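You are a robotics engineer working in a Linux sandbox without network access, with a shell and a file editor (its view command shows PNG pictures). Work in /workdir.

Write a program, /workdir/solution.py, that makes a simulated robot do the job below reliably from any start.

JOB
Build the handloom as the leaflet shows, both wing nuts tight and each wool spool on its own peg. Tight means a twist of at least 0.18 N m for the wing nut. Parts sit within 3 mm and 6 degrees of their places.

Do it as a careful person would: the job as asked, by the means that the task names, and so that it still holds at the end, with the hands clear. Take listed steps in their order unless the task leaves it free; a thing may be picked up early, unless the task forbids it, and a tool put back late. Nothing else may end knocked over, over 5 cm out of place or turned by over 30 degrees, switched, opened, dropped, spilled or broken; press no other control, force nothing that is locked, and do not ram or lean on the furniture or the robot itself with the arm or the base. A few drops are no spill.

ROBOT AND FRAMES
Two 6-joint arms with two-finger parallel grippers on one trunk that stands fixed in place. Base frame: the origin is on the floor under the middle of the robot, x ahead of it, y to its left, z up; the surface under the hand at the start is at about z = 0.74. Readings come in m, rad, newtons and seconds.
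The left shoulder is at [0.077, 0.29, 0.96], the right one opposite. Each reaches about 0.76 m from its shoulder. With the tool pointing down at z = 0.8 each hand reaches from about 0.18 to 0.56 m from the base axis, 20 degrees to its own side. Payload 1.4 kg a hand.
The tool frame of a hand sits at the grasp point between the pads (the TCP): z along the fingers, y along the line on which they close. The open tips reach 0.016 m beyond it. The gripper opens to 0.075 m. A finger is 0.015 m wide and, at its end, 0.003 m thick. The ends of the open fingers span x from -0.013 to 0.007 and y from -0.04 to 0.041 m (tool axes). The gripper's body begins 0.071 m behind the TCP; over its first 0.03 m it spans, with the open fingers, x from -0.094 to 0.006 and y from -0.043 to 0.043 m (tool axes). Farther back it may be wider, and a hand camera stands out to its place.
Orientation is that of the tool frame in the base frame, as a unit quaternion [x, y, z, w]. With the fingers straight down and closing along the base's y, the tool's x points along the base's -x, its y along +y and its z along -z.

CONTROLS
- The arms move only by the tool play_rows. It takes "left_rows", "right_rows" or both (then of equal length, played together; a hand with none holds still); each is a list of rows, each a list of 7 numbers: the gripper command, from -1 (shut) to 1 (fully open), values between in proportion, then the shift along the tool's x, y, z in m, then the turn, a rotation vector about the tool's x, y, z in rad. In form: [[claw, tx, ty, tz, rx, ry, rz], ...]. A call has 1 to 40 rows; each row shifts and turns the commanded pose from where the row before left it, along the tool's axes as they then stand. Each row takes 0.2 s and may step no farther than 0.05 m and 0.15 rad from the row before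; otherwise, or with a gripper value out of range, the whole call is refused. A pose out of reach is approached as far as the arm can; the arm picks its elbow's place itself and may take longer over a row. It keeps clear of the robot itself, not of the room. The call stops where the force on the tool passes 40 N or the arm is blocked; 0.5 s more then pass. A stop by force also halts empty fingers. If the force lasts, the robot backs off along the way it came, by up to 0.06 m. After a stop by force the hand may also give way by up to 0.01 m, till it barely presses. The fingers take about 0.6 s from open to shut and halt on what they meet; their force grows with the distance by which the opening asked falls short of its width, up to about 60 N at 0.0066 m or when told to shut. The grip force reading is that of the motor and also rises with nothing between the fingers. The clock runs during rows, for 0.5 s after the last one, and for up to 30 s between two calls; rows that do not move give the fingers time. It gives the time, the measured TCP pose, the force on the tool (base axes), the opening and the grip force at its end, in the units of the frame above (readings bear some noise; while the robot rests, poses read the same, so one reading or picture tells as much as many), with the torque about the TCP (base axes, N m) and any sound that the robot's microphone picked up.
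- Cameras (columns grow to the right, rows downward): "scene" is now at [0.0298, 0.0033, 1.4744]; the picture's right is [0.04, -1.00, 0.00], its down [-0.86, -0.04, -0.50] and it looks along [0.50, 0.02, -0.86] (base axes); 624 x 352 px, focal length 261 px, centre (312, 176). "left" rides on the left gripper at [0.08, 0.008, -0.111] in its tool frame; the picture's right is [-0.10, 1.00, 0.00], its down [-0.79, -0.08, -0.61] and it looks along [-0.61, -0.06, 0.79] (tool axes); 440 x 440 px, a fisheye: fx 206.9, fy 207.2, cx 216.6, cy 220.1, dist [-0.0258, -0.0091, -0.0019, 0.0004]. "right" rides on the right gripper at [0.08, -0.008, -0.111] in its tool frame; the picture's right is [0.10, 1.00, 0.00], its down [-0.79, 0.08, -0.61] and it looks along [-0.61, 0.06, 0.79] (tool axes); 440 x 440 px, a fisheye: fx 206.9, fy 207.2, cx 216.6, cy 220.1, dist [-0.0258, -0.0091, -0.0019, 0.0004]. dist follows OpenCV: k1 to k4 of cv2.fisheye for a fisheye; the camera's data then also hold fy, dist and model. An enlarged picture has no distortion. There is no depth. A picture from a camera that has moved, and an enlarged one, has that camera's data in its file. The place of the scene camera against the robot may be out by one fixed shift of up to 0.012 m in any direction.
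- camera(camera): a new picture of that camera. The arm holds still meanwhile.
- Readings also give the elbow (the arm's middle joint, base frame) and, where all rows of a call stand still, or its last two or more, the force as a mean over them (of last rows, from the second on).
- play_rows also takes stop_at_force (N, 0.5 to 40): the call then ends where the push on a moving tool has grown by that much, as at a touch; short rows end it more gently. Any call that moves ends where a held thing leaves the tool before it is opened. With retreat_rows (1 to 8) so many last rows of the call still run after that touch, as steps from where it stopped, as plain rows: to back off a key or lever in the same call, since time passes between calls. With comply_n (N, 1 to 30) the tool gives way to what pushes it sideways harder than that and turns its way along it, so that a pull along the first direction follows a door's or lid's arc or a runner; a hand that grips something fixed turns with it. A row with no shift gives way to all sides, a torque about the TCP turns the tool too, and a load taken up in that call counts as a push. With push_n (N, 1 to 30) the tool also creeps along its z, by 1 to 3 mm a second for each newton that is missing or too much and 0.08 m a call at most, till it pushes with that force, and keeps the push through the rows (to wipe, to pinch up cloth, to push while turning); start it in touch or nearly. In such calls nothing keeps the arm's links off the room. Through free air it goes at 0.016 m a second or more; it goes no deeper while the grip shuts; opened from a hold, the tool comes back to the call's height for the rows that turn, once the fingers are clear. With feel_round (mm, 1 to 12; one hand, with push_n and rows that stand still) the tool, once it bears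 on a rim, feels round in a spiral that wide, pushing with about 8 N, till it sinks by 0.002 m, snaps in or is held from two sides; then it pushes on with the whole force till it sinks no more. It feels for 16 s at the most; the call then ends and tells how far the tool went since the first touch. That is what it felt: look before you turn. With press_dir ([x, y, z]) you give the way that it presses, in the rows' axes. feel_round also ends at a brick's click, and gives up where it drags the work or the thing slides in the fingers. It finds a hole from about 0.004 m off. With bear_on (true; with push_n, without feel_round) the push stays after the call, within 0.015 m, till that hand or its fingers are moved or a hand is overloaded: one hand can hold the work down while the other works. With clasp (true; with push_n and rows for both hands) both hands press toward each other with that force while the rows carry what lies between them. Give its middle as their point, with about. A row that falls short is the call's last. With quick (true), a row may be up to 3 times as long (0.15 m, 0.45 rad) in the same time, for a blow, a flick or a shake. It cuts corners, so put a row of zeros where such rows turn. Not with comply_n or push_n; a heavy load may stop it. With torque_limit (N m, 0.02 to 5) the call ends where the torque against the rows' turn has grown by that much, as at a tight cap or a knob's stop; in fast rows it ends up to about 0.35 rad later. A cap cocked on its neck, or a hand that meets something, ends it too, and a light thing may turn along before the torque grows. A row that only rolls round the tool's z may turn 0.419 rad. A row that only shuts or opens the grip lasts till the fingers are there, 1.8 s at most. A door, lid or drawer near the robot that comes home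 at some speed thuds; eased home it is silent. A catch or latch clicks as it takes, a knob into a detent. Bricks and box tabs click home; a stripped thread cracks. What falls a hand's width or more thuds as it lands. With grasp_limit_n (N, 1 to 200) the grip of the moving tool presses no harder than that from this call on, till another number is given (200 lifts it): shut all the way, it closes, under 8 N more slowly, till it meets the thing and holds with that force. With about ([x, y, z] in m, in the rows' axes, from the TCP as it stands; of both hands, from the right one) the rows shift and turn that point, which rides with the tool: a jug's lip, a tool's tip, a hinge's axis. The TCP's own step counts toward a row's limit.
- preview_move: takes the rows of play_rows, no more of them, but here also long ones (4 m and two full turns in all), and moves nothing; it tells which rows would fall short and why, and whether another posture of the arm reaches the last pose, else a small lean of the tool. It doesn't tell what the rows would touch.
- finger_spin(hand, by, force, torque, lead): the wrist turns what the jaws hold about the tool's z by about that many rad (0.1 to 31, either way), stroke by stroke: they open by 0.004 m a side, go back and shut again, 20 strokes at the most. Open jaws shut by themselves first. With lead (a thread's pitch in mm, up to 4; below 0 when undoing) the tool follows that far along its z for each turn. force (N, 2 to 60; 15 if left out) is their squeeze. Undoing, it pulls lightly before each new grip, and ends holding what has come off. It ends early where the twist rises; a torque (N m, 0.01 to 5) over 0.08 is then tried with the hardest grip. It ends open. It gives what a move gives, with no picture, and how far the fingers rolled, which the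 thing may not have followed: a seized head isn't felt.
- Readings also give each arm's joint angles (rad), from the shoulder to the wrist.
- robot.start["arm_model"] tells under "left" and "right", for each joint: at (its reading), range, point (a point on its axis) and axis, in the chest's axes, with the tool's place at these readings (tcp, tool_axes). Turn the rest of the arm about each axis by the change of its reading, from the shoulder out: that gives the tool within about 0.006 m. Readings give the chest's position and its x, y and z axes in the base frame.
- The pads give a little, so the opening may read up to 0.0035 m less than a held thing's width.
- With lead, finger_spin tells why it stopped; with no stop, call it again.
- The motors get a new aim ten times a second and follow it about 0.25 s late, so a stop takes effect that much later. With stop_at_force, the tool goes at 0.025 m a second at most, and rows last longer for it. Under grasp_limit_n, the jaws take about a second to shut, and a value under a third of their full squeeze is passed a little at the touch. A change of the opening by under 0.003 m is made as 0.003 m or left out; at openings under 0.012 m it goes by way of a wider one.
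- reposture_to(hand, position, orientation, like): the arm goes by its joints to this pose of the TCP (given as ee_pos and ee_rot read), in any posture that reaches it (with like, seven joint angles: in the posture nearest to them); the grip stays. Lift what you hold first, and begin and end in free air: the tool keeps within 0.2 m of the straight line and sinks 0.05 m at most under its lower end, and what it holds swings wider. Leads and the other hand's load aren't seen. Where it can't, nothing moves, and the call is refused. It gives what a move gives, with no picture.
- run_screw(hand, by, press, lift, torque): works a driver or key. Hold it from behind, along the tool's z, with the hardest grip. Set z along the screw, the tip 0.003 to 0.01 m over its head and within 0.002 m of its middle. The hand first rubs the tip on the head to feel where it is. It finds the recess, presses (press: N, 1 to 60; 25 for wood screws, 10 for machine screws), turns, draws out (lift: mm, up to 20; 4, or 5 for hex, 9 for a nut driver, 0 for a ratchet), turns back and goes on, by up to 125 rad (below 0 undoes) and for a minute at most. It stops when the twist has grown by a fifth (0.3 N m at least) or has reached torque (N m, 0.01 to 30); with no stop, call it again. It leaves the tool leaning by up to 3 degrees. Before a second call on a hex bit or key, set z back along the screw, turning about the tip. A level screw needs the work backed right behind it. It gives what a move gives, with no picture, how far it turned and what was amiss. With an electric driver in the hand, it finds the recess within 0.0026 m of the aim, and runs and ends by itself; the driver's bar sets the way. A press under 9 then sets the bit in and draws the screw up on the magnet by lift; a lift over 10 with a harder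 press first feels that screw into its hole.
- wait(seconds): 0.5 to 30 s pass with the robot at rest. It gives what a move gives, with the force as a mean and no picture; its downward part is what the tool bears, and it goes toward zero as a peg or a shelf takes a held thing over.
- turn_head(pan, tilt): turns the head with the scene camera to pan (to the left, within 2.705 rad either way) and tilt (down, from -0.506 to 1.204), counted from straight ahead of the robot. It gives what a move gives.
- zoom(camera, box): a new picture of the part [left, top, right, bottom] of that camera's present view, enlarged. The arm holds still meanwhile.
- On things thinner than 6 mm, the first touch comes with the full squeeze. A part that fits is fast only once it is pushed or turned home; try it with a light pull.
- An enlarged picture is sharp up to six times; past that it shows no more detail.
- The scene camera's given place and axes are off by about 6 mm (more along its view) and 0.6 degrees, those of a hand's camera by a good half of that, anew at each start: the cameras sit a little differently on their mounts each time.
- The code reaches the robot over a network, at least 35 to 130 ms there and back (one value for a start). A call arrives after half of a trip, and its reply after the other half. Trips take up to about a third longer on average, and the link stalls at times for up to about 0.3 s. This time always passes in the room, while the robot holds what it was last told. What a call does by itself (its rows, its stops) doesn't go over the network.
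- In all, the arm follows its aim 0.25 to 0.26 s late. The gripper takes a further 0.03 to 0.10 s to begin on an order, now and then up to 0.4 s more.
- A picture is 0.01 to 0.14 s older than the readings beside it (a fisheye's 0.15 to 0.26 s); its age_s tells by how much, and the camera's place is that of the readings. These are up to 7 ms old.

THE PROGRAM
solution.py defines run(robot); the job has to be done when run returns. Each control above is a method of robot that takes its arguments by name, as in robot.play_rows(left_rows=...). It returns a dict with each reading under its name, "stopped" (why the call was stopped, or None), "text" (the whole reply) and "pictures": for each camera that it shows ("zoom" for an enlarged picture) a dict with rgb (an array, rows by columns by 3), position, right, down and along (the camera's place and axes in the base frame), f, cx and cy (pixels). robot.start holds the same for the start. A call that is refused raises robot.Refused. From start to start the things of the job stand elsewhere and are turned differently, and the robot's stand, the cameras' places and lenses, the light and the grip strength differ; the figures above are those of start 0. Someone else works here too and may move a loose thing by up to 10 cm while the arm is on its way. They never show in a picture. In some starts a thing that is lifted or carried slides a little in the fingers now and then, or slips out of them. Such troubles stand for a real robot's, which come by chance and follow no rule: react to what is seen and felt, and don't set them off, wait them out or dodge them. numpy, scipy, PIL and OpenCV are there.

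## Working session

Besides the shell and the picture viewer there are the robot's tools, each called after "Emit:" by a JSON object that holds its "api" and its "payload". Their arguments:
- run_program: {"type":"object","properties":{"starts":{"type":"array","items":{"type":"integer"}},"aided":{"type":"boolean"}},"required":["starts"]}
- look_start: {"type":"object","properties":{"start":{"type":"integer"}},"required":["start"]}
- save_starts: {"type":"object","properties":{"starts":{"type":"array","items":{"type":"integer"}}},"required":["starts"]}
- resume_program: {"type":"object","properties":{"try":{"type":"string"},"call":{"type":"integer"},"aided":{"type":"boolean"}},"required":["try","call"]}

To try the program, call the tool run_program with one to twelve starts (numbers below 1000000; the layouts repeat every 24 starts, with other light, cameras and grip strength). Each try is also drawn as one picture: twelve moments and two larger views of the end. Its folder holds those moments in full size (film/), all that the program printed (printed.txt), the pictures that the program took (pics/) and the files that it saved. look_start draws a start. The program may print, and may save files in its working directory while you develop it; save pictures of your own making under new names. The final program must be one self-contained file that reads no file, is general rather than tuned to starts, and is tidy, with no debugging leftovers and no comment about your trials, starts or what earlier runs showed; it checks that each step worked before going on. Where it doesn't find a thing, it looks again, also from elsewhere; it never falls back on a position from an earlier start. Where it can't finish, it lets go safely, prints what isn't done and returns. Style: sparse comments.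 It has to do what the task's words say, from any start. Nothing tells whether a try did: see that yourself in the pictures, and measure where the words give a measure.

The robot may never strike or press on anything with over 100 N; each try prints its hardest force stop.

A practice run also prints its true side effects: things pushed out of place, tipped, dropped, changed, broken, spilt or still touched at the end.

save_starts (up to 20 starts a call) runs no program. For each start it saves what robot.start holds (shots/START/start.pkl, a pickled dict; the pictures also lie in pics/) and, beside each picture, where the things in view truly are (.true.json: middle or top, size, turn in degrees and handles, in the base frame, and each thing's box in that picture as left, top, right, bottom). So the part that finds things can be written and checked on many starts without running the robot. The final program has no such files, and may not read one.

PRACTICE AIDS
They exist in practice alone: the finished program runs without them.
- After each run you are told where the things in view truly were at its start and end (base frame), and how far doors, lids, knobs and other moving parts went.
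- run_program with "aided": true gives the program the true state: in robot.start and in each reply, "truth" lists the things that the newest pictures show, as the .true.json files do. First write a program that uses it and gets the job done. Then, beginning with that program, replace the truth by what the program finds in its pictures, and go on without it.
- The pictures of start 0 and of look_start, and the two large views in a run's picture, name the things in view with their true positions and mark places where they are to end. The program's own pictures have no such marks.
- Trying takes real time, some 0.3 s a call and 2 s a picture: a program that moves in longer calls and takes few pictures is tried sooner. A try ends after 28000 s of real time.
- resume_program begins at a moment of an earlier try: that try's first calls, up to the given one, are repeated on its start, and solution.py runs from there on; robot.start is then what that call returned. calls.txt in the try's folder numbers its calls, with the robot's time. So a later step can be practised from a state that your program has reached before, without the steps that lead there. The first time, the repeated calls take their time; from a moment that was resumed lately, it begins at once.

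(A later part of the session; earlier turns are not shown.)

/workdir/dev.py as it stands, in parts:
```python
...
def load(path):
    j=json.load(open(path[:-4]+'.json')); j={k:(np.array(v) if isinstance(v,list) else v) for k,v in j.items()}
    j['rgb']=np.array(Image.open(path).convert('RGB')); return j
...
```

```bash
cd /workdir && cat hook.py dev.py; ./L 035 3 25 31 | head -30; tail -8 runs/035_start3/calls.txt | cut -c1-250
```

```text
# ======================= development hooks (never in the final file)
import pickle, time, traceback, os, sys
from PIL import Image
np.set_printoptions(precision=2,suppress=True,linewidth=200)
LOG=[None];OFF=np.zeros(3)
def log(*a):
    if LOG[0] is None: LOG[0]=open('log.txt','w')
    print(ROBOT[0].calls,*[(x*1e3 if isinstance(x,(np.ndarray,np.floating)) else x) for x in a],file=LOG[0],flush=True)
ROBOT=[None]
class Proxy:
    def __init__(s,r,calls=0): s.r=r;s.start=r.start;s.Refused=r.Refused;s.calls=calls;s.truth=r.start.get('truth');s.last=None
    def __getattr__(s,k):
        if k.startswith('__'): raise AttributeError(k)
        def f(**kw):
            out=getattr(s.r,k)(**kw);s.calls+=1
            if out.get('truth'): s.truth=out['truth']
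            if k not in('camera','zoom'): s.last=out
            if out.get('stopped'): log('STOPPED',k,out['stopped'])
            s.text=out['text']
            for line in out['text'].split('\n'):
                if any(w in line for w in('short','reach','could')): log('TEXT',line)
                if any(w in line for w in('sound','heard','thud','click','crack')): log('SOUND',line)
            return out
        return f
def draw(view,nodes,blockers=(),scale=1.5,spacing=3):
    im=cv2.resize(view.rgb.astype(np.uint8),None,fx=scale,fy=scale,interpolation=cv2.INTER_CUBIC)
    for node,P,T,w in outline(view,nodes,blockers,spacing):
        uv=(view.project(apply(node.T,P))+0.5)*scale-0.5
        for (u,v),k in zip(uv,w): cv2.circle(im,(int(round(u*16)),int(round(v*16))),11,(0,255,0) if k==1 else (255,0,255),-1,cv2.LINE_AA,4)
    return im
def flat(o,memo):
    if isinstance(o,Proxy): return ('robot',)
    if isinstance(o,Shape):
        for k,v in SHAPES.items():
            if v is o: return ('shape',k)
    if isinstance(o,Kind): return ('kind',o.name)
    if isinstance(o,(Node,Cell,Chain,Slot,Shape,View)):
        if id(o) not in memo:
            memo[id(o)]=None;memo[id(o)]=(type(o).__name__,{k:flat(v,memo) for k,v in o.__dict__.items() if k not in('reply','rgb')})
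        return ('obj',id(o))
    if isinstance(o,(list,tuple)): return ('list',[flat(x,memo) for x in o])
    if isinstance(o,dict): return ('dict',[(flat(k,memo),flat(v,memo)) for k,v in o.items()])
    return ('val',o)
def unflat(root,memo):
    made={i:object.__new__(globals()[c]) for i,(c,_) in memo.items()}
    def u(x):
        t=x[0]
        return ROBOT[0] if t=='robot' else SHAPES[x[1]] if t=='shape' else KINDS[x[1]] if t=='kind' else made[x[1]] if t=='obj' else [u(y) for y in x[1]] if t=='list' else {u(a):u(b) for a,b in x[1]} if t=='dict' else x[1]
    for i,(c,d) in memo.items(): made[i].__dict__.update({k:u(v) for k,v in d.items()})
    return u(root)
def checkpoint(job,tag=''):
    memo={};root=flat(job,memo);pickle.dump((root,memo,ROBOT[0].calls),open('ck%d.pkl'%ROBOT[0].calls,'wb'));log('CHECKPOINT',tag)
def restore(path):
    root,memo,calls=pickle.load(open(path,'rb'));ROBOT[0].calls=calls;return unflat(root,memo)
def kind_of(n): return ([k for k in ('post','lower beam','top beam','bracket','rod','spool','nut') if k in n]+[None])[0]
def truth_pose(t):
    k=kind_of(t['name']);x,y,z=t['centre'];a=(t['yaw']+90)*DEG
    T=pose((x,y,z if k=='rod' else t['foot_top_z'][0]),yaw=a-(np.pi/2 if k=='nut' else 0))
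    return T@pose((0.017,0,0)) if k=='bracket' else T
def truth_world(job,things):
    rod=[t for t in things if 'rod' in t['name']][0];b=np.array(rod['centre'])-[0.075,-0.3195,0.015]
    job.tray.T=pose(b+[0.075,0,-0.006]);job.base.T=pose(b);job.leaflet.T=pose(b+[0.273,0,-0.006]);job.parts=[]
    for t in things:
        if kind_of(t['name']):
            p=Part(KINDS[kind_of(t['name'])],truth_pose(t));job.parts.append(p)
            if p.name=='spool': p.name=t['name'].replace(' wool','');p.colour=np.array(WOOL[p.name.split()[0]])
def truth_of(part):
    c=apply(part.T,part.shape.middle)-OFF;ts=[t for t in (ROBOT[0].truth or []) if kind_of(t['name'])==part.kind.name]
    if not ts: return 'no truth'
    t=min(ts,key=lambda t:norm(c-t['centre']));return 'est-true %s tilt %.1f/%s'%(((c-t['centre'])*1e3).round(1),tilt_of(part.T)/DEG,t['tilt'])
SAVE=dict(pics=True,raw=False)
_look=Cell.look
def dd(A,B):
    e=between(A,B);return str(np.r_[e[:3]*1e3,e[3:]/DEG].round(1))
def look(self,arm,foci=(),target=None,*a,**kw):
    t0=time.time();T0=arm.tool.T;got=[];old=arm.pictures;t1=target and target.T;h0=arm.held and arm.held.local;b0=self.base.T
    def pics(*f):
        v=old(*f);got.extend(v)
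        if SAVE['raw']:
            del arm.pictures
            os.makedirs('raw',exist_ok=True);memo={};root=flat((self,arm,[{k:(x.astype(np.uint8) if k=='rgb' else x) for k,x in w.__dict__.items() if k!='maps'} for w in got],target),memo)
            pickle.dump((root,memo),open('raw/%04d.pkl'%ROBOT[0].calls,'wb'))
        return v
    arm.pictures=pics
    oldw=self.watch;self.watch=lambda p:(got.append(Cell.watch(self,p)),got[-1])[1]
    try: return _look(self,arm,foci,target,*a,**kw)
    finally:
        self.__dict__.pop('watch',None)
        arm.__dict__.pop('pictures',None)
        if got:
            n=ROBOT[0].calls
            log('look',arm.side[0],'agree %.2f'%agreement(self.marks+self.parts),'tool',dd(T0,arm.tool.T),'base',(self.base.p-b0[:3,3])[:2],('%s %d/%.2f d%s'%(target.name,target.points,target.match,dd(t1,target.T))+truth_of(target)) if target else '',('held %d/%.2f d%s '%(arm.held.points,arm.held.match,dd(h0,arm.held.local))+truth_of(arm.held)) if arm.held else '',['%s %.2f'%(p.name,p.match) for p in self.parts+self.marks if p.points>25 and p.match<0.5] or '','%.1fs'%(time.time()-t0))
            if SAVE['pics']:
                os.makedirs('o',exist_ok=True)
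                Image.fromarray(np.hstack([cv2.copyMakeBorder(i,0,660-i.shape[0],0,0,0) for i in [draw(v,self.marks+self.parts+arm.tips,self.blockers()) for v in got[-4:]]])).save('o/%04d.jpg'%n,quality=80)
Cell.look=look
_survey=Cell.survey
def survey(self):
    v=_survey(self);os.makedirs('o',exist_ok=True)
    Image.fromarray(draw(v,self.marks+self.parts,self.marks+self.parts,scale=1)).save('o/%04d_s.jpg'%ROBOT[0].calls,quality=85)
    pickle.dump((v.rgb.astype(np.uint8),v.f,v.c,v.eye.T,ROBOT[0].truth),open('o/%04d_s.pkl'%ROBOT[0].calls,'wb'))
    ts=[t for t in ROBOT[0].truth or [] if 'base' in t['name']]
    if ts: OFF[:2]=(apply(self.base.T,self.base.shape.middle)-ts[0]['centre'])[:2];log('offset',OFF)
    return v
Cell.survey=survey
Scene.note=lambda self,*a:log(*a)
_work=Job.work_on
def work_on(self,slot):
    checkpoint(self,slot.name+' t=%.0f real=%.0f'%(ROBOT[0].last['time_s'] if ROBOT[0].last else 0,time.time()-T00));return _work(self,slot)
Job.work_on=work_on
T00=time.time()
_follow=Arm.follow
def follow(self,path,**kw):
    try: return _follow(self,path,**kw)
    finally:
        r=ROBOT[0].last
        log('  move',self.side[0],len(path),'miss',dd(self.tool_at(path[-1]),self.tool.T),'F',r.get(self.side+'_mean force',r[self.side+'_force']),'gap %.1f'%(self.gap*1e3))
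Arm.follow=follow
def begin(robot,ck=None):
    ROBOT[0]=Proxy(robot)
    if ck: return restore(ck)
    job=Job(ROBOT[0]);job.prepare();return job
def guarded(f):
    def run(robot):
        try: f(robot)
        except Exception as e:
            log(traceback.format_exc());print('EXC',repr(e))
    return run
_wo=Job.work_on
def work_on2(self,slot):
    if time.time()-T00>LIMIT_S[0]: raise RuntimeError('real time is up')
    return _wo(self,slot)
Job.work_on=work_on2;LIMIT_S=[5300]
import glob, json, pickle, sys, time
for _f in sorted(glob.glob('/workdir/src/*.py')):
    exec(compile(open(_f).read(),_f,'exec'))
from PIL import Image
np.set_printoptions(precision=2,suppress=True,linewidth=170)
def load(path):
    j=json.load(open(path[:-4]+'.json')); j={k:(np.array(v) if isinstance(v,list) else v) for k,v in j.items()}
    j['rgb']=np.array(Image.open(path).convert('RGB')); return j
def draw(view,nodes,blockers=(),scale=2,spacing=3):
    im=cv2.resize(view.rgb.astype(np.uint8),None,fx=scale,fy=scale,interpolation=cv2.INTER_CUBIC)
    for node,P,T,w in outline(view,nodes,blockers,spacing):
        uv=(view.project(apply(node.T,P))+0.5)*scale-0.5
        for (u,v),k in zip(uv,w): cv2.circle(im,(int(round(u*16)),int(round(v*16))),14,(0,255,0) if k==1 else (255,0,255),-1,cv2.LINE_AA,4)
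    return im
def save(name,ims,cols=2):
    h=max(i.shape[0] for i in ims);w=max(i.shape[1] for i in ims);rows=(len(ims)+cols-1)//cols
    M=np.zeros((h*rows,w*cols,3),np.uint8)
    for k,i in enumerate(ims): M[(k//cols)*h:(k//cols)*h+i.shape[0],(k%cols)*w:(k%cols)*w+i.shape[1]]=i
    Image.fromarray(M).save('/workdir/v/'+name+'.png')
_d,_s=draw,save
_h=open('/workdir/hook.py').read();exec(compile(_h[:_h.index("SAVE=dict")],'hook','exec'));draw2=draw;draw,save=_d,_s
def raw(path):
    root,memo=pickle.load(open(path,'rb'))
    job,arm,vs,target=unflat(root,memo);views=[]
    for d in vs:
        v=object.__new__(View);v.__dict__.update(d);v.rgb=v.rgb.astype(np.float32);v.maps={};views.append(v)
    for a in job.arms:
        for n,(s,_,_) in zip(a.body,[(FINGERS[x][k],0,0) for k in (0,1) for x in (1,-1)]): n.shape=s
    return job,arm,views,target
class _R: calls=0
def ck(path):
    ROBOT[0]=_R();return restore(path)

def shot_things(s):
    th={}
    for c in ['scene','left','right']:
        for t in json.load(open(f'/workdir/shots/{s}/pics/000_{c}.true.json'))['things']: th[(t['name'],tuple(t['centre']))]=t
    return list(th.values())
def shot_job(s):
    r=_R();r.start=pickle.load(open(f'/workdir/shots/{s}/start.pkl','rb'));job=Job(r);truth_world(job,shot_things(s))
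    for a in job.arms: a.update(a.joints(a.home)[0]);a.parked=True
    return job
Scene.note=lambda s,*a:print(*[x*1e3 if isinstance(x,(np.ndarray,np.floating)) else x for x in a])
25 locate base 0.94 0.94 [-1.98 0.05] 0.1
25 loom 0.92 
25 look r agree 0.94 tool [2.1 2.1 -0.4 0.2 0.6 0.3] base [-0.54 0.18]
31 SETBACK left post out of the right arm's reach
31 SETBACK left post out of the right arm's reach
31 SETBACK left post out of the right arm's reach
31 SETBACK left post out of the right arm's reach
31 SETBACK left post out of the right arm's reach
31 SETBACK left post out of the right arm's reach
31 SETBACK left post out of the right arm's reach
31 SETBACK left post out of the right arm's reach
31 SETBACK left post out of the right arm's reach
24 30.0 s camera
25 30.1 s zoom
26 32.4 s play_rows
27 32.4 s camera
28 32.5 s zoom
29 34.3 s play_rows
30 34.4 s camera
31 34.5 s zoom
```

```bash
cd /workdir && cat src/c_vision.py
```

```text
# ---------------------------------------------------------------- pictures and model fitting

class Node:
    """A frame in the world model; it may carry a shape and ride on another node."""

    def __init__(self, name, T, shape=None, parent=None):
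        self.name, self.shape, self.parent = name, shape, parent
        self.T, self.points, self.match = T, 0.0, 0.0

    @property
    def T(self):
        return self.local if self.parent is None else self.parent.T @ self.local

    @T.setter
    def T(self, T):
        self.local = T if self.parent is None else inv(self.parent.T) @ T

    def ride(self, parent):
        T = self.T
        self.parent = parent
        self.T = T

    def chain(self):
        return [self] + (self.parent.chain() if self.parent else [])

    @property
    def p(self):
        return self.T[:3, 3]


def camera_pose(pic):
    axes = np.c_[pic["right"], pic["down"], pic["along"]]
    return pose(pic["position"], Rotation.from_matrix(axes).as_matrix())


class View:
    """A picture, taken from the node `eye`."""

    def __init__(self, pic, eye):
        self.eye = eye
        self.rgb = np.asarray(pic["rgb"], np.float32)
        self.f = np.array([pic["f"], pic.get("fy", pic["f"])])
        self.c = np.array([pic["cx"], pic["cy"]]) - 0.5
        self.dist = pic.get("dist")
        self.size = np.array(self.rgb.shape[1::-1])
        self.maps = {}

    def project(self, P):
        C = apply(inv(self.eye.T), P)
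        if self.dist is None:
            return C[..., :2] / np.maximum(C[..., 2:], 1e-3) * self.f + self.c
        r = np.linalg.norm(C[..., :2], axis=-1, keepdims=True) + 1e-12
        a = np.arctan2(r, C[..., 2:])
        a2 = np.minimum(a, 1.3) ** 2
        return C[..., :2] / r * a * np.polyval(np.r_[self.dist[::-1], 1], a2) * self.f + self.c

    def slope(self, P):
        """Pixels and their derivative by the points' places."""
        uv = self.project(P)
        return uv, np.stack([self.project(P + e * 1e-5) - uv for e in np.eye(3)], -1) * 1e5

    def ray(self, uv):
        xy = (np.asarray(uv, float) - self.c) / self.f
        if self.dist is not None:
            r = np.linalg.norm(xy, axis=-1, keepdims=True) + 1e-12
            a = r
            for _ in range(6):
                a = r / np.polyval(np.r_[self.dist[::-1], 1], a * a)
            xy = xy / r * np.tan(a)
        return np.concatenate([xy, np.ones_like(xy[..., :1])], -1) @ self.eye.T[:3, :3].T

    def on_level(self, uv, z):
        d = self.ray(uv)
        return self.eye.p + d * (z - self.eye.p[2]) / d[..., 2:]

    def inside(self, uv, margin=4):
        ok = ((uv > margin) & (uv < self.size - 1 - margin)).all(-1)
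        if self.dist is not None:
            ok &= np.linalg.norm(uv - self.size / 2, axis=-1) < self.size[0] / 2 - 6 - margin
        return ok

    def sample(self, uv, image=None):
        uv = np.asarray(uv, np.float32)
        flat = uv.reshape(-1, 2)
        grid = np.resize(flat, ((len(flat) + 999) // 1000, 1000, 2))
        out = cv2.remap(self.rgb if image is None else image, grid, None, cv2.INTER_LINEAR,
                        borderMode=cv2.BORDER_REPLICATE)
        return out.reshape(grid.shape[0] * 1000, -1)[:len(flat)].reshape(uv.shape[:-1] + (-1,))

    def edge_map(self, slack):
        """Edge strength for eight directions, spread over `slack` pixels."""
        if slack not in self.maps:
            img = cv2.GaussianBlur(self.rgb, (0, 0), 0.9)
            level = img.mean(2) + 40
            gx, gy = (cv2.Sobel(img, cv2.CV_32F, a, 1 - a) / 8 for a in (1, 0))
            disc = cv2.getStructuringElement(cv2.MORPH_ELLIPSE, (2 * slack + 1,) * 2)
            layers = []
            for a in np.arange(8) * np.pi / 8:
                c, s = np.float32(np.cos(a)), np.float32(np.sin(a))
                g = np.linalg.norm(gx * c + gy * s, axis=2) - 1.5 * np.linalg.norm(gy * c - gx * s, axis=2)
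                g = np.tanh(np.maximum(g / level - 0.015, 0) / 0.08)
                layers.append(cv2.GaussianBlur(cv2.dilate(g, disc), (0, 0), 0.5 * slack + 0.5))
            self.maps[slack] = np.array(layers)
        return self.maps[slack]


def overhead(views, low, high):
    """The views redrawn as one that looks straight down from their place, at 1 mm a pixel between two corners."""
    eye = views[0].eye
    rows, columns = np.rint((np.array(high) - low) / MM).astype(int)
    cy, cx = (high - eye.p[:2]) / MM
    down = Node("overhead", pose(eye.p, -np.eye(3)[[1, 0, 2]]), parent=eye)
    top = View({"rgb": np.zeros((rows, columns, 3)), "f": (eye.p[2] - FLOOR) / MM, "cx": cx, "cy": cy}, down)
    P = top.on_level(np.stack(np.meshgrid(np.arange(columns), np.arange(rows)), -1), FLOOR)
    top.rgb = views[0].sample(views[0].project(P))
    for view in views[1:]:
        uv = view.project(P)
        inside = view.inside(uv, 1)
        top.rgb[inside] = view.sample(uv[inside])
    return top


def silhouette(view, nodes):
    mask = np.zeros(view.rgb.shape[:2], np.uint8)
    for node in nodes:
        for solid in node.shape.solids:
            uv = view.project(apply(node.T, solid)).clip(-5000, 5000)
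            cv2.fillConvexPoly(mask, cv2.convexHull(np.rint(uv).astype(np.int32)), 1)
    return mask


def outline(view, nodes, blockers=(), spacing=4.0):
    """The visible edge points of nodes: per node, local points, tangents and weights."""
    out = []
    eye = view.eye.p
    backs = {node: inv(node.T) for node in (*nodes, *blockers)}
    blockers = [n for n in blockers if n.shape.distance(apply(backs[n], [eye])) > n.shape.grow + 3 * MM]
    for node in nodes:
        s, T = node.shape, node.T
        sight = apply(backs[node], eye) - s.P
        sight /= np.linalg.norm(sight, axis=1, keepdims=True)
        f1, f2 = (sight * s.N1).sum(1), (sight * s.N2).sum(1)
        contour = (f1 * f2 < 0) & ~s.hollow
        i = np.flatnonzero(contour | ((s.sharp | s.rim) & (np.minimum(f1, f2) > 0.05)))
        uv = view.project(apply(T, s.P[i]))
        length = np.linalg.norm(view.project(apply(T, s.P[i] + s.T[i])) - uv, axis=1)
        i = i[view.inside(uv) & (s.rank[i] < length / spacing)]
        P = apply(T, s.P[i] + np.where(s.rim[i, None], 1e-3, 3e-4) * (s.N1[i] + s.N2[i] + sight[i]))
        for other in {node, *blockers}:
            if len(i):
                back = backs[other]
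                seen = ~other.shape.hides(apply(back, eye), apply(back, P), other.shape.grow * (other is not node))
                i, P = i[seen], P[seen]
        if len(i):
            out.append((node, s.P[i], s.T[i], np.where(contour[i] | s.rim[i], 1.0, 0.5)))
    return out


def image_edges(view, P, T):
    uv, J = view.slope(P)
    t = np.einsum("nij,nj->ni", J, T)
    t /= np.linalg.norm(t, axis=1, keepdims=True) + 1e-12
    return uv, J, t, t[:, ::-1] * [-1, 1]


def nearest_edge(view, uv, t, n, reach):
    """Offset along n, in pixels, of the best edge within reach, and how clear it is."""
    s = np.arange(-int(reach) - 3, int(reach) + 4)
    at = uv[:, None, None] + s[:, None, None] * n[:, None, None] + np.array([-1.5, 0, 1.5])[:, None] * t[:, None, None]
    line = view.sample(at).mean(2)
    g = np.linalg.norm(line[:, 2:] - line[:, :-2], axis=2) / 2
    lo, mid, hi = g[:, :-2], g[:, 1:-1], g[:, 2:]
    clear = np.tanh(np.maximum(mid / (line[:, 2:-2].mean(2) + 40) - 0.015, 0) / 0.1)
    at = s[2:-2] + 0.5 * (hi - lo) / np.maximum(2 * mid - lo - hi, 1e-6)
    merit = ((mid >= lo) & (mid > hi)) * clear * np.exp(-0.5 * np.minimum(abs(at) / (0.7 * reach), 9) ** 2)
    pick = np.arange(len(uv)), merit.argmax(1)
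    found = merit[pick] > 0.03
    return np.where(found, at[pick], 0), found * clear[pick]


def spread(xy, z, tilt, yaw):
    """Standard deviations of a pose: mm and degrees."""
    return np.array([xy * MM, xy * MM, z * MM, tilt * DEG, tilt * DEG, yaw * DEG])


def fit(views, nodes, free, blockers=(), reaches=(5, 3, 2, 1.5), trust=None):
    """Move the `free` nodes (node: deviations, or a 6 x k basis) till the nodes' edges lie on the pictures'.

    Each node seen gets the number of its visible edge points and the share that match; gives the free ones' covariances.
    """
    order = sorted(free, key=lambda n: len(n.chain()))
    basis = [np.diag(free[n]) if np.ndim(free[n]) == 1 else free[n] for n in order]
    ends = np.cumsum([0] + [b.shape[1] for b in basis])
    x = np.zeros(ends[-1])
    H = np.eye(len(x))
    for node in nodes:
        node.points = node.match = 0.0
    for turn, reach in enumerate(reaches):
        if turn in (0, 2):
            seen = [(v, *o) for v in views for o in outline(v, nodes, blockers)]
        if not seen:
            break
        rows, gaps, weights, owners = [], [], [], []
        for view, node, P, T, w in seen:
            P = apply(node.T, P)
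            uv, J, t, n = image_edges(view, P, T @ node.T[:3, :3].T)
            gap, clear = nearest_edge(view, uv, t, n, reach)
            g = np.einsum("ni,nij->nj", n, J)
            A = np.zeros((len(P), len(x)))
            for k, other in enumerate(order):
                sign = (other in node.chain()) - (other in view.eye.chain())
                if sign:
                    A[:, ends[k]:ends[k + 1]] = sign * np.c_[g, np.cross(P - other.p, g)] @ basis[k]
            floor = (trust or {}).get(node, 0.15 * MM) * np.linalg.norm(g, axis=1)
            rows.append(A)
            gaps.append(gap)
            weights.append(w * clear / (0.4 ** 2 + floor ** 2) / 3)
            owners.append((node, w, clear, np.maximum(1.2, 2.5 * floor)))
        A, gap, w = np.vstack(rows), np.concatenate(gaps), np.concatenate(weights)
        dx = np.zeros_like(x)
        for scale in (reach, reach, 0.6 * reach, 0.4 * reach, 0.4 * reach):
            ww = w / (1 + ((gap - A @ dx) / scale) ** 2) ** 2
            H = A.T @ (A * ww[:, None]) + np.eye(len(x))
            dx = np.linalg.solve(H, A.T @ (ww * gap) - x)
        x += dx
        for k, node in enumerate(order):
            node.T = moved(node.T, basis[k] @ dx[ends[k]:ends[k + 1]])
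        sums = {}
        left = np.split(abs(gap - A @ dx), np.cumsum([len(g) for g in gaps])[:-1])
        for (node, w, clear, near), r in zip(owners, left):
            sums[node] = sums.get(node, 0) + np.array([w.sum(), w[(r < near) & (clear > 0.15)].sum()])
        for node, (points, good) in sums.items():
            node.points, node.match = points, good / points
    cov = np.linalg.inv(H)
    return {node: b @ cov[i:j, i:j] @ b.T for node, b, i, j in zip(order, basis, ends, ends[1:])}


def agreement(nodes):
    return sum(n.points * n.match for n in nodes) / (sum(n.points for n in nodes) + 10)


def freedom(frame, node, sizes):
    """A basis for the node's motion along and about the axes of a frame, in mm and degrees."""
    R, arm = frame[:3, :3], node.p - frame[:3, 3]
    return np.block([[R * MM, -skew(arm) @ R * DEG], [0 * R, R * DEG]]) * sizes


def sweep(view, nodes, mover, steps, blockers=(), slack=2, about=None, most=350):
    """Try the steps (n x 6) on `mover`, about a point; score how well the nodes' edges meet the picture's."""
    seen = outline(view, nodes, blockers)
    if not seen:
        return np.zeros(len(steps))
    P = np.vstack([apply(node.T, P) for node, P, _, _ in seen])
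    T = np.vstack([T @ node.T[:3, :3].T for node, _, T, _ in seen])
    w = np.concatenate([o[3] for o in seen])
    pick = np.unique(np.linspace(0, len(P) - 1, most).astype(int))
    P, T, w = P[pick], T[pick], w[pick]
    uv, J, _, n = image_edges(view, P, T)
    arm = P - (mover.p if about is None else about)
    J = np.concatenate([J, np.cross(arm[:, None], J)], 2) * (-1 if mover in view.eye.chain() else 1)
    at = np.rint(uv + (steps @ J.reshape(-1, 6).T).reshape(len(steps), -1, 2)).astype(int).clip(0, view.size - 1)
    layer = np.rint(np.arctan2(n[:, 1], n[:, 0]) * 8 / np.pi).astype(int) % 8
    return view.edge_map(slack)[layer, at[..., 1], at[..., 0]] @ w / w.sum()


def grid(*axes):
    return np.stack(np.meshgrid(*axes, indexing="ij"), -1).reshape(-1, len(axes))


def span(half, step):
    n = int(round(half / step))
    return np.arange(-n, n + 1) * step


def hunt(views, node, poses, frame, tries, blockers, toll=0.004):
    """Try a node at some poses, each with small steps along and about a frame's axes (mm, degrees); keep the best."""
    found = []
    for node.T in poses:
        steps = tries @ freedom(frame, node, 1).T
        score = np.mean([sweep(v, [node], node, steps, blockers, 3 if v.dist is None else 1) for v in views], 0)
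        score -= toll * np.linalg.norm(tries, axis=1)
        found.append((score.max(), moved(node.T, steps[score.argmax()])))
    node.T = max(found, key=lambda f: f[0])[1]
```

```bash
cd /workdir && for s in 1 9 14 23 6 11 15 17 19 22 10; do echo "== $s"; awk '/step heddle rod/{f=1} /step (top beam|red spool|left wing|right wing)/{f=0} f' runs/035_start$s/log.txt | grep -E "inspect|look" | tail -4 | sed -E 's/ +/ /g; s/\[ /[/g; s/ \]/]/g' | cut -c1-200; done
```

```text
== 1
455 look r agree 0.88 tool [0.8 -1.7 0.6 -0.1 -0.2 -0.3] base [-0.01 0.08] rod 194/0.95 d[-0.3 -0.7 0.5 -0.4 0.1 -0.6]est-true [-4.2 2.3 1.1] tilt 45.0/61 2.7s
455 inspect [-0.34 -0.81 0.46] [-0.4, 0.1, -0.6] 0.95 194
1148 look r agree 0.88 tool [0.5 -1.4 0.2 0. -0.1 -0.1] base [-0.4 0.06] rod 308/0.77 d[-0. -0.2 -1. -0. -0.4 -0.]est-true [-3.4 2.1 -0.3] tilt 45.3/66 2.4s
1148 inspect [0.3 -0.29 -1.02] [-0.0, -0.4, 0.0] 0.77 308
== 9
455 look r agree 0.85 tool [0.1 -0.4 -0.5 -0. 0.1 -0.1] base [-0.09 -0.24] rod 203/0.95 d[-0.1 -0.1 -0.1 -0.7 0.1 -0.8]est-true [12.5 2.4 0.8] tilt 45.2/59 3.1s
455 inspect [-0.03 0.07 -0.06] [-0.7, 0.1, -0.9] 0.95 203
1214 look r agree 0.95 tool [0.5 2. 0.3 0.2 -0.5 -0.3] base [0.49 0.05] rod 263/0.92 d[0.6 0.8 -0.5 1. -0. -0.3]est-true [12.3 0. 0.2] tilt 45.3/67 3.1s
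1214 inspect [0.11 0.8 -0.52] [1.0, -0.0, -0.1] 0.92 263
== 14
384 look r agree 0.87 tool [1. -0.9 0.4 0.1 -0. -0.2] base [-0.28 0.23] rod 234/0.81 d[-0.8 0.1 0.6 0.2 0. 0.5]est-true [1.3 25.8 0.8] tilt 45.4/54 3.1s
384 inspect [-0.47 -0.13 0.59] [0.2, 0.0, 0.6] 0.81 234
1115 look l agree 0.85 tool [1.2 1.9 -0.7 0.5 -0. 0.4] base [-0.07 0.65] rod 239/0.36 d[-0.1 0.6 -0. 0. -0. -0.2]est-true [-2.8 -18.1 44.3] tilt 45.0/37 ['rod 0.36', 'cream spool 0.38'] 2.9s
1137 look l agree 0.87 tool [0.1 -0.2 0.1 0. -0. -0.1] base [-0.08 0.02] rod 260/0.37 d[-0.1 -0. -0. 0. 0. -0.]est-true [-2.8 -18.1 44.2] tilt 45.0/37 ['rod 0.37'] 2.9s
== 23
399 look r agree 0.88 tool [0.8 -0.8 0.5 0.2 -0.2 -0.4] base [-0.05 0.02] rod 204/0.95 d[0.2 -0.7 -0.3 -0.8 -0.1 -0.9]est-true [11.3 4.2 0.1] tilt 45.4/49 2.3s
399 inspect [0.3 -0.68 -0.24] [-0.8, -0.1, -1.0] 0.95 204
1244 look r agree 0.88 tool [1.5 0.6 -0.2 -0.1 -0.2 0.2] base [0.75 -0.13] rod 344/0.90 d[0.5 -0.4 -0.5 0.4 0.2 0.5]est-true [9.8 2.9 0.] tilt 45.0/48 2.5s
1244 inspect [-0.3 -0.3 -0.48] [0.4, 0.2, 0.3] 0.90 344
== 6
435 look r agree 0.90 tool [1.2 1.1 0.4 0.1 -0.1 -0.] base [0.35 0.94] rod 321/0.92 d[0.5 0.2 -0. -0.3 0.1 -0.1]est-true [-4.4 6.6 0.8] tilt 30.2/48 3.6s
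435 inspect [0.1 -0.81 -0.06] [-0.3, 0.1, -0.0] 0.92 321
1175 look r agree 0.87 tool [1.1 0.1 -0.2 -0.1 -0.1 0.2] base [-0.12 0.06] rod 338/0.82 d[0.3 1.3 -0.4 0.8 0. 0.5]est-true [-5.1 5.2 0.7] tilt 30.1/49 6.3s
1175 inspect [0.33 1.29 -0.46] [0.8, 0.0, 0.5] 0.82 338
== 11
1193 look r agree 0.88 tool [0. 0. -0.5 -0. 0.1 -0.] base [0.02 0.09] held 201/0.97 d[-0.1 0. -0. -0. -0. -0.] est-true [-13.3 4.6 -0.1] tilt 44.9/67 4.8s
1198 look r agree 0.88 tool [-0. 0.2 -0.1 0. 0. -0.] base [0.11 -0.08] held 201/0.96 d[0. -0. 0. 0. -0.1 0.] est-true [-13.1 4.1 -0.1] tilt 44.8/67 6.2s
1204 look r agree 0.85 tool [0.9 -1.7 -0.4 -0. -0.1 -0.4] base [-0.4 0.47] rod 269/0.90 d[-1. -0.3 0.7 -0.4 0.1 -0.7]est-true [-15.2 1.5 1.4] tilt 45.0/66 3.2s
1204 inspect [-0.59 -0.86 0.71] [-0.4, 0.0, -0.8] 0.90 269
== 15
392 look r agree 0.87 tool [0.3 -1. -0.9 0. 0.1 -0.3] base [-0.8 0.41] rod 215/0.95 d[-1. -0. 0.4 -0.5 0.1 -0.7]est-true [3.2 1.6 0.7] tilt 44.9/67 2.6s
392 inspect [-0.2 -0.46 0.39] [-0.4, 0.1, -0.6] 0.95 215
1262 look r agree 0.90 tool [0.6 -0. 0.5 0. -0.3 -0.5] base [-0.29 -0.11] rod 265/0.90 d[-0.6 -0. -0.6 -0.3 0.1 0.1]est-true [2.7 0.3 -0.9] tilt 45.2/66 3.8s
1262 inspect [-0.56 0.14 -0.57] [-0.3, 0.0, -0.0] 0.90 265
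== 17
457 look r agree 0.87 tool [-0.8 1.4 -0.5 0. 0.1 0.2] base [-0.03 -0.31] rod 272/0.75 d[1.5 -1. -1.3 -0.9 0. -0.8]est-true [6.5 6.7 -1.2] tilt 45.5/56 ['nut 0.46'] 3.0s
457 inspect [1.57 -0.6 -1.32] [-0.9, 0.0, -0.8] 0.75 272
1116 look r agree 0.86 tool [0.4 -0.9 -0.6 -0. -0. -0.2] base [1.13 0.45] rod 348/0.76 d[-0.1 0.5 0.6 0.9 0.2 0.7]est-true [5.9 7. 0.7] tilt 45.1/67 5.3s
1116 inspect [-1.15 -0.08 0.56] [1.0, 0.3, 0.7] 0.76 348
== 19
481 look r agree 0.89 tool [1.6 -1.5 0.6 0. -0.3 -0.4] base [0.02 0.17] rod 189/0.97 d[-0. 0.2 0.5 -0.6 0.1 -0.8]est-true [-7.3 -15.9 1.1] tilt 44.9/60 6.3s
481 inspect [-0.03 0.09 0.48] [-0.6, 0.1, -0.7] 0.97 189
1200 look r agree 0.92 tool [0.9 -0.9 -0.4 -0. -0.1 -0.] base [-0.21 0.34] rod 256/0.92 d[-0.8 0.9 0.9 0.3 -0. 0.]est-true [-7.6 -19.9 1.8] tilt 45.0/66 4.9s
1200 inspect [-0.68 0.59 0.9] [0.3, -0.1, 0.0] 0.92 256
== 22
512 look r agree 0.88 tool [0.1 -0. -0.3 -0.1 -0. -0.] base [-0.04 0.02] rod 189/0.97 d[0. 0.6 0.3 -0.4 0.1 -0.7]est-true [10.8 6. 0.5] tilt 45.0/57 2.2s
512 inspect [0.04 0.47 0.24] [-0.4, 0.1, -0.8] 0.97 189
1213 look r agree 0.90 tool [-0.3 1.2 -0.3 0.2 0.1 -0.1] base [0.11 -0.21] rod 244/0.95 d[-0.1 0.9 -0.5 1.9 -0.1 -0.2]est-true [11.2 2.3 -0.] tilt 45.2/67 2.3s
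1213 inspect [-0.11 1.13 -0.52] [1.9, -0.0, 0.0] 0.95 244
== 10
1355 look l agree 0.91 tool [0. 0. -0.2 -0. 0. 0.] base [-0.02 -0.06] held 244/0.98 d[0.1 0. -0. 0. -0. 0.1] est-true [3.9 2.5 0.1] tilt 45.2/49 4.1s
1360 look l agree 0.92 tool [-0.3 -0.1 -0. 0. 0. 0.] base [0.06 0.01] held 242/0.98 d[-0.2 0. 0.4 -0. -0.1 0.1] est-true [4.3 2.3 -0.3] tilt 45.2/48 6.8s
1366 look l agree 0.92 tool [1. 1. -0.3 -0. -0. 0.2] base [-0.4 -0.17] rod 261/0.98 d[-0.1 -0.5 -0.1 0.2 0. 0.3]est-true [3. 2.5 0.8] tilt 45.1/49 3.3s
1366 inspect [0.29 -0.26 -0.12] [0.2, 0.0, 0.2] 0.98 261
```

```bash
cd /workdir && cat > /tmp/rod.py <<'E'
import sys,glob
R=sys.argv[1]
for d in sorted(glob.glob(f'/workdir/runs/{R}_start*')):
    out=[]
    for f in sorted(glob.glob(d+'/o/*_s.pkl')):
        tr=pickle.load(open(f,'rb'))[-1] or []
        posts=[t['centre'] for t in tr if 'post' in t['name']];rod=[t['centre'] for t in tr if 'rod' in t['name']]
        if len(posts)==2 and rod and rod[0][2]>0.8:
            out.append((f[-10:-6],((np.array(rod[0])-np.mean(posts,0))*1e3).round(1).tolist()))
    print(d[-10:],out)
E
cat py; ./py /tmp/rod.py 035
```

```text
#!/bin/bash
cd /workdir; PYTHONPATH=/workdir:$PYTHONPATH OMP_NUM_THREADS=1 OPENBLAS_NUM_THREADS=1 exec python3 "$@"Traceback (most recent call last):
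  File "/tmp/rod.py", line 6, in <module>
    tr=pickle.load(open(f,'rb'))[-1] or []
       ^^^^^^
NameError: name 'pickle' is not defined. Did you forget to import 'pickle'?
```

```bash
cd /workdir && sed -i '1s/.*/import sys,glob,pickle,numpy as np/' /tmp/rod.py && ./py /tmp/rod.py 035; ./L 035 17 425 460 200 | grep -vE "locate|loom"; ls runs/035_start17/o | tr '\n' ' ' | grep -oE "04[2-5][0-9][^ ]*|11[01][0-9][^ ]*" | tr '\n' ' '
```

```text
035_start1 [('1313', [-36.0, 0.0, 19.0])]
35_start10 [('1257', [-36.0, -2.5, 19.0]), ('1331', [-36.5, -3.5, 19.0]), ('1421', [-35.0, -0.5, 19.0]), ('1535', [-35.0, -0.5, 19.0])]
35_start11 [('1167', [-35.5, 7.5, 19.0]), ('1360', [-34.5, 6.5, 19.0]), ('1367', [-34.5, 6.5, 19.0]), ('1374', [-34.5, 6.5, 19.0]), ('1425', [-34.5, 6.5, 19.0]), ('1432', [-34.5, 6.5, 19.0]), ('1444', [-34.5, 6.5, 19.0]), ('1451', [-34.5, 6.5, 19.0]), ('1502', [-34.5, 6.5, 19.0]), ('1509', [-34.5, 6.5, 19.0]), ('1521', [-34.5, 6.5, 19.0]), ('1528', [-34.5, 6.5, 19.0]), ('1579', [-34.5, 6.5, 19.0]), ('1586', [-34.5, 6.5, 19.0]), ('1599', [-34.5, 6.5, 19.0]), ('1606', [-34.5, 6.5, 19.0])]
35_start14 [('1125', [-30.0, 18.5, -25.0]), ('1132', [-30.0, 18.5, -25.0]), ('1147', [-30.0, 18.5, -25.0]), ('1154', [-30.0, 18.5, -25.0]), ('1161', [-30.0, 18.5, -25.0]), ('1168', [-30.0, 18.5, -25.0]), ('1175', [-30.0, 18.5, -25.0]), ('1182', [-30.0, 18.5, -25.0]), ('1189', [-30.0, 18.5, -25.0])]
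35_start15 [('1278', [-35.5, 1.0, 19.0]), ('1442', [-35.5, 0.0, 19.0])]
35_start17 [('1131', [-36.0, -16.5, 19.0]), ('1296', [-36.5, -16.5, 19.0])]
35_start19 [('1391', [-36.0, 5.0, 19.0])]
35_start22 [('1401', [-35.0, 4.5, 19.0])]
35_start23 [('1428', [-36.0, 0.5, 19.0])]
035_start3 []
035_start6 [('1364', [-36.0, 3.0, 19.0])]
035_start9 [('1388', [-36.0, 3.0, 19.0])]
426 look r agree 0.87 tool [-0.5 -0.1 -0.5 0 0.1 0] base [-0.98 -0.45] held 278/0.91 d[2.1 -0.2 -2.7 0 -0.3 0] est-true [17.5 -11.1 0.7] tilt 0.2/9
426 deliver 0.0 0
427 move r 32 miss [-0.3 0.4 -1.3 -0.4 0.2 -0.4] F [0.87, 0.38, 3.3] gap 12.6
431 look r agree 0.89 tool [-0.4 -0.2 0.1 0.1 -0.4 0.2] base [0.68 0.2] held 316/0.84 d[-2.1 0.2 0.5 0 -0.9 0] est-true [4.5 8.6 0.6] tilt 45.6/54
432 move r 8 miss [-1. 0.9 -1.7 -0.3 0.4 0.1] F [0.41, -0.88, 2.4] gap 12.6
436 look r agree 0.88 tool [0.6 -1.1 -0.6 -0.1 0 -0.1] base [0.24 -0.33] held 315/0.81 d[2.4 -0.2 1.5 0.1 1.6 0.1] est-true [7.1 7.6 -1.] tilt 45.0/54 ['nut 0.47']
436 steer [-3.32 0.88 6.64]
437 move r 10 miss [-0.3 -1.1 0.3 -0.2 0.2 -0.2] F [0.71, -0.29, 3.23] gap 12.6
441 look r agree 0.89 tool [-0.1 0.2 0.2 0.1 0 0.1] base [0.13 -0.18] held 331/0.82 d[-0.2 0.1 0.1 0 0 0] est-true [6.3 7.7 -1.3] tilt 45.2/54 ['nut 0.47']
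441 steer [0.58 0.53 -0.67]
442 move r 6 miss [-0.5 0.3 0 0.1 0.2 0] F [0.37, -0.64, 3.0] gap 12.6
446 look r agree 0.90 tool [0 -0.2 -0.4 -0.1 0 0.1] base [0.13 0.21] held 285/0.78 d[0.2 0 -0.2 0 0.1 0] est-true [6.4 8.1 -1.2] tilt 45.2/54
446 gate 13.000000000000002 0.6636453691096106 5.708462652654678
447 move r 3 miss [1.3 1.2 3.1 0.3 -0.7 0] F [-0.43, -1.56, 4.63] gap 12.6
451 look r agree 0.88 tool [-0.1 -0.1 0.2 0.1 0 0] base [0.11 0.12] held 287/0.76 d[0 0.1 -0.1 0 0.1 0] est-true [6.2 7.6 -0.4] tilt 46.1/55 ['nut 0.47']
451 down 1.5862188819294945 0.9856794995377616
454 move r 10 miss [2.2 -0.1 0.9 0.4 -0.4 -0.3] F [2.41, 4.9, -1.85] gap 26.7
457 look r agree 0.87 tool [-0.8 1.4 -0.5 0 0.1 0.2] base [-0.03 -0.31] rod 272/0.75 d[1.5 -1. -1.3 -0.9 0 -0.8]est-true [6.5 6.7 -1.2] tilt 45.5/56 ['nut 0.46']
457 inspect [1.57 -0.6 -1.32] [-0.9, 0.0, -0.8] 0.75 272
457 plan top beam left 0.0 top beam [514.12 -0.72 754.07] [0 0 8.18] [0 537.3 -843.39] skew 0 0
459 move r 40 miss [-0.8 -0.8 -1.9 0 0.1 0.1] F [-0.49, 4.74, -2.56] gap 26.7
0421.jpg 0426.jpg 0431.jpg 0436.jpg 0441.jpg 0446.jpg 0451.jpg 0457.jpg 1100.jpg 1103.jpg 1112.jpg 1116.jpg 
```

```bash
cd /workdir && cat mont.py | head -20; python3 mont.py v/a.png 1 0.62 runs/035_start17/o/0426.jpg runs/035_start17/o/0451.jpg runs/035_start17/o/1116.jpg; ./L 035 17 395 426 200 | grep -vE "locate|loom"
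```

```text
import sys
from PIL import Image
def mont(out,files,cols=2,scale=1.0):
    ims=[Image.open(f).convert('RGB') for f in files]
    ims=[i.resize((int(i.width*scale),int(i.height*scale)),Image.LANCZOS) for i in ims]
    w=max(i.width for i in ims);h=max(i.height for i in ims)
    rows=(len(ims)+cols-1)//cols
    M=Image.new('RGB',(w*cols,h*rows))
    for k,i in enumerate(ims): M.paste(i,((k%cols)*w,(k//cols)*h))
    M.save(out)
if __name__=='__main__':
    mont(sys.argv[1],sys.argv[4:],int(sys.argv[2]),float(sys.argv[3]))
395 look l agree 0.89 tool [0.1 0.2 0.2 0 0 0] base [-0.06 -0.03] held 127/0.94 d[0.1 0.1 0 0 0 -0.1] est-true [6.7 -9. -0.9] tilt 0.5/1
395 down 0.9348728208177634 27.971452849210987
396 move l 11 miss [1.3 1. 2.1 0.2 -0.1 0.3] F [-0.02, -1.26, 4.48] gap 15.0
398 look l agree 0.87 tool [-0.9 -1.3 0.6 0 0.1 -0.2] base [-0.27 0.25] held 112/0.88 d[0 0 0.1 0 0 0] est-true [7.1 -8.5 -0.2] tilt 0.4/1
398 down 0.8923946525482264 -0.3287559656057759
401 move l 10 miss [-0.4 0 -1.9 0 -0.1 -0.4] F [1.83, -0.06, -2.93] gap 29.0
403 look l agree 0.90 tool [0.4 1.5 -0.8 0.1 0.1 0.3] base [-0.3 0.05] bracket 350/0.93 d[0.1 -0.3 0.2 0.3 -2.6 0]est-true [6. -8.3 -0.3] tilt 3.0/3
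403 inspect [0.56 -0.38 0.25] [0.3, -2.6, -0.1] 0.93 350
403 plan heddle rod right 0.0 rod [459.33 -323.05 760.86] [0 0 1.36] [0 642.79 -766.04] skew 0 0
404 move l 24 miss [-0.8 1.2 -1.2 -0.1 0.5 -0.1] F [-0.76, -6.75, -4.31] gap 29.0
407 move r 18 miss [-0.5 0.7 -2.1 -0.1 0.3 -0.2] F [5.34, -0.77, -2.11] gap 25.8
409 look r agree 0.86 tool [-5.7 -0.2 -2.9 -0.3 1.3 -0.1] base [0.4 -0.18] rod 258/0.95 d[20.7 4.1 0.1 0 0 1.1]est-true [25.1 -10 -0.1] tilt 0.1/9
410 move r 13 miss [-1.8 -0.7 -1. -0.2 0.6 -0.1] F [-4.92, -0.43, 2.4] gap 25.8
412 look r agree 0.84 tool [1. -0.4 0.5 0.2 -0.3 0] base [0.32 -0.21] rod 273/0.89 d[-0.7 -0.3 0.1 0 0 -0.1]est-true [24.3 -10.3 0] tilt 0.0/9
412 steer [0.13 0.78 0.56]
413 move r 8 miss [-1.1 -0.6 -0.5 -0.1 -0.1 -0.1] F [-4.68, -0.93, 2.97] gap 25.8
415 look r agree 0.82 tool [-0.1 -0.6 0.3 0.1 -0.1 0] base [0.17 -0.04] rod 264/0.89 d[0 -0.2 0 0 0 0]est-true [24.3 -10.5 0] tilt 0.0/9
415 steer [1.08 1.02 0.16]
416 move r 9 miss [-0.3 1.3 -0.4 0 0 0.2] F [-4.71, -1.05, 2.58] gap 25.8
418 look r agree 0.84 tool [0 0.2 -0.2 0.1 0 0.1] base [0.03 -0.03] rod 266/0.89 d[-0.6 0 0 0 0 0]est-true [23.7 -10.5 0] tilt 0.0/9
418 steer [-0.28 -1.52 0.55]
419 move r 9 miss [-0.9 0 0.3 0.1 0.2 0.1] F [-4.1, -0.44, 2.82] gap 25.8
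421 look r agree 0.84 tool [0.1 0 -0.1 0 0 0] base [-0.01 0.05] rod 268/0.88 d[-0.4 -0.1 0 0 0 0]est-true [23.4 -10.6 0] tilt 0.0/9
421 steer [0.33 -0.04 -0.16]
422 gap 0.0126 14.0
423 move r 11 miss [-0.1 0 -2.4 0.1 0.2 0] F [-0.48, -0.7, -3.76] gap 12.6
426 look r agree 0.87 tool [-0.5 -0.1 -0.5 0 0.1 0] base [-0.98 -0.45] held 278/0.91 d[2.1 -0.2 -2.7 0 -0.3 0] est-true [17.5 -11.1 0.7] tilt 0.2/9
426 deliver 0.0 0
```

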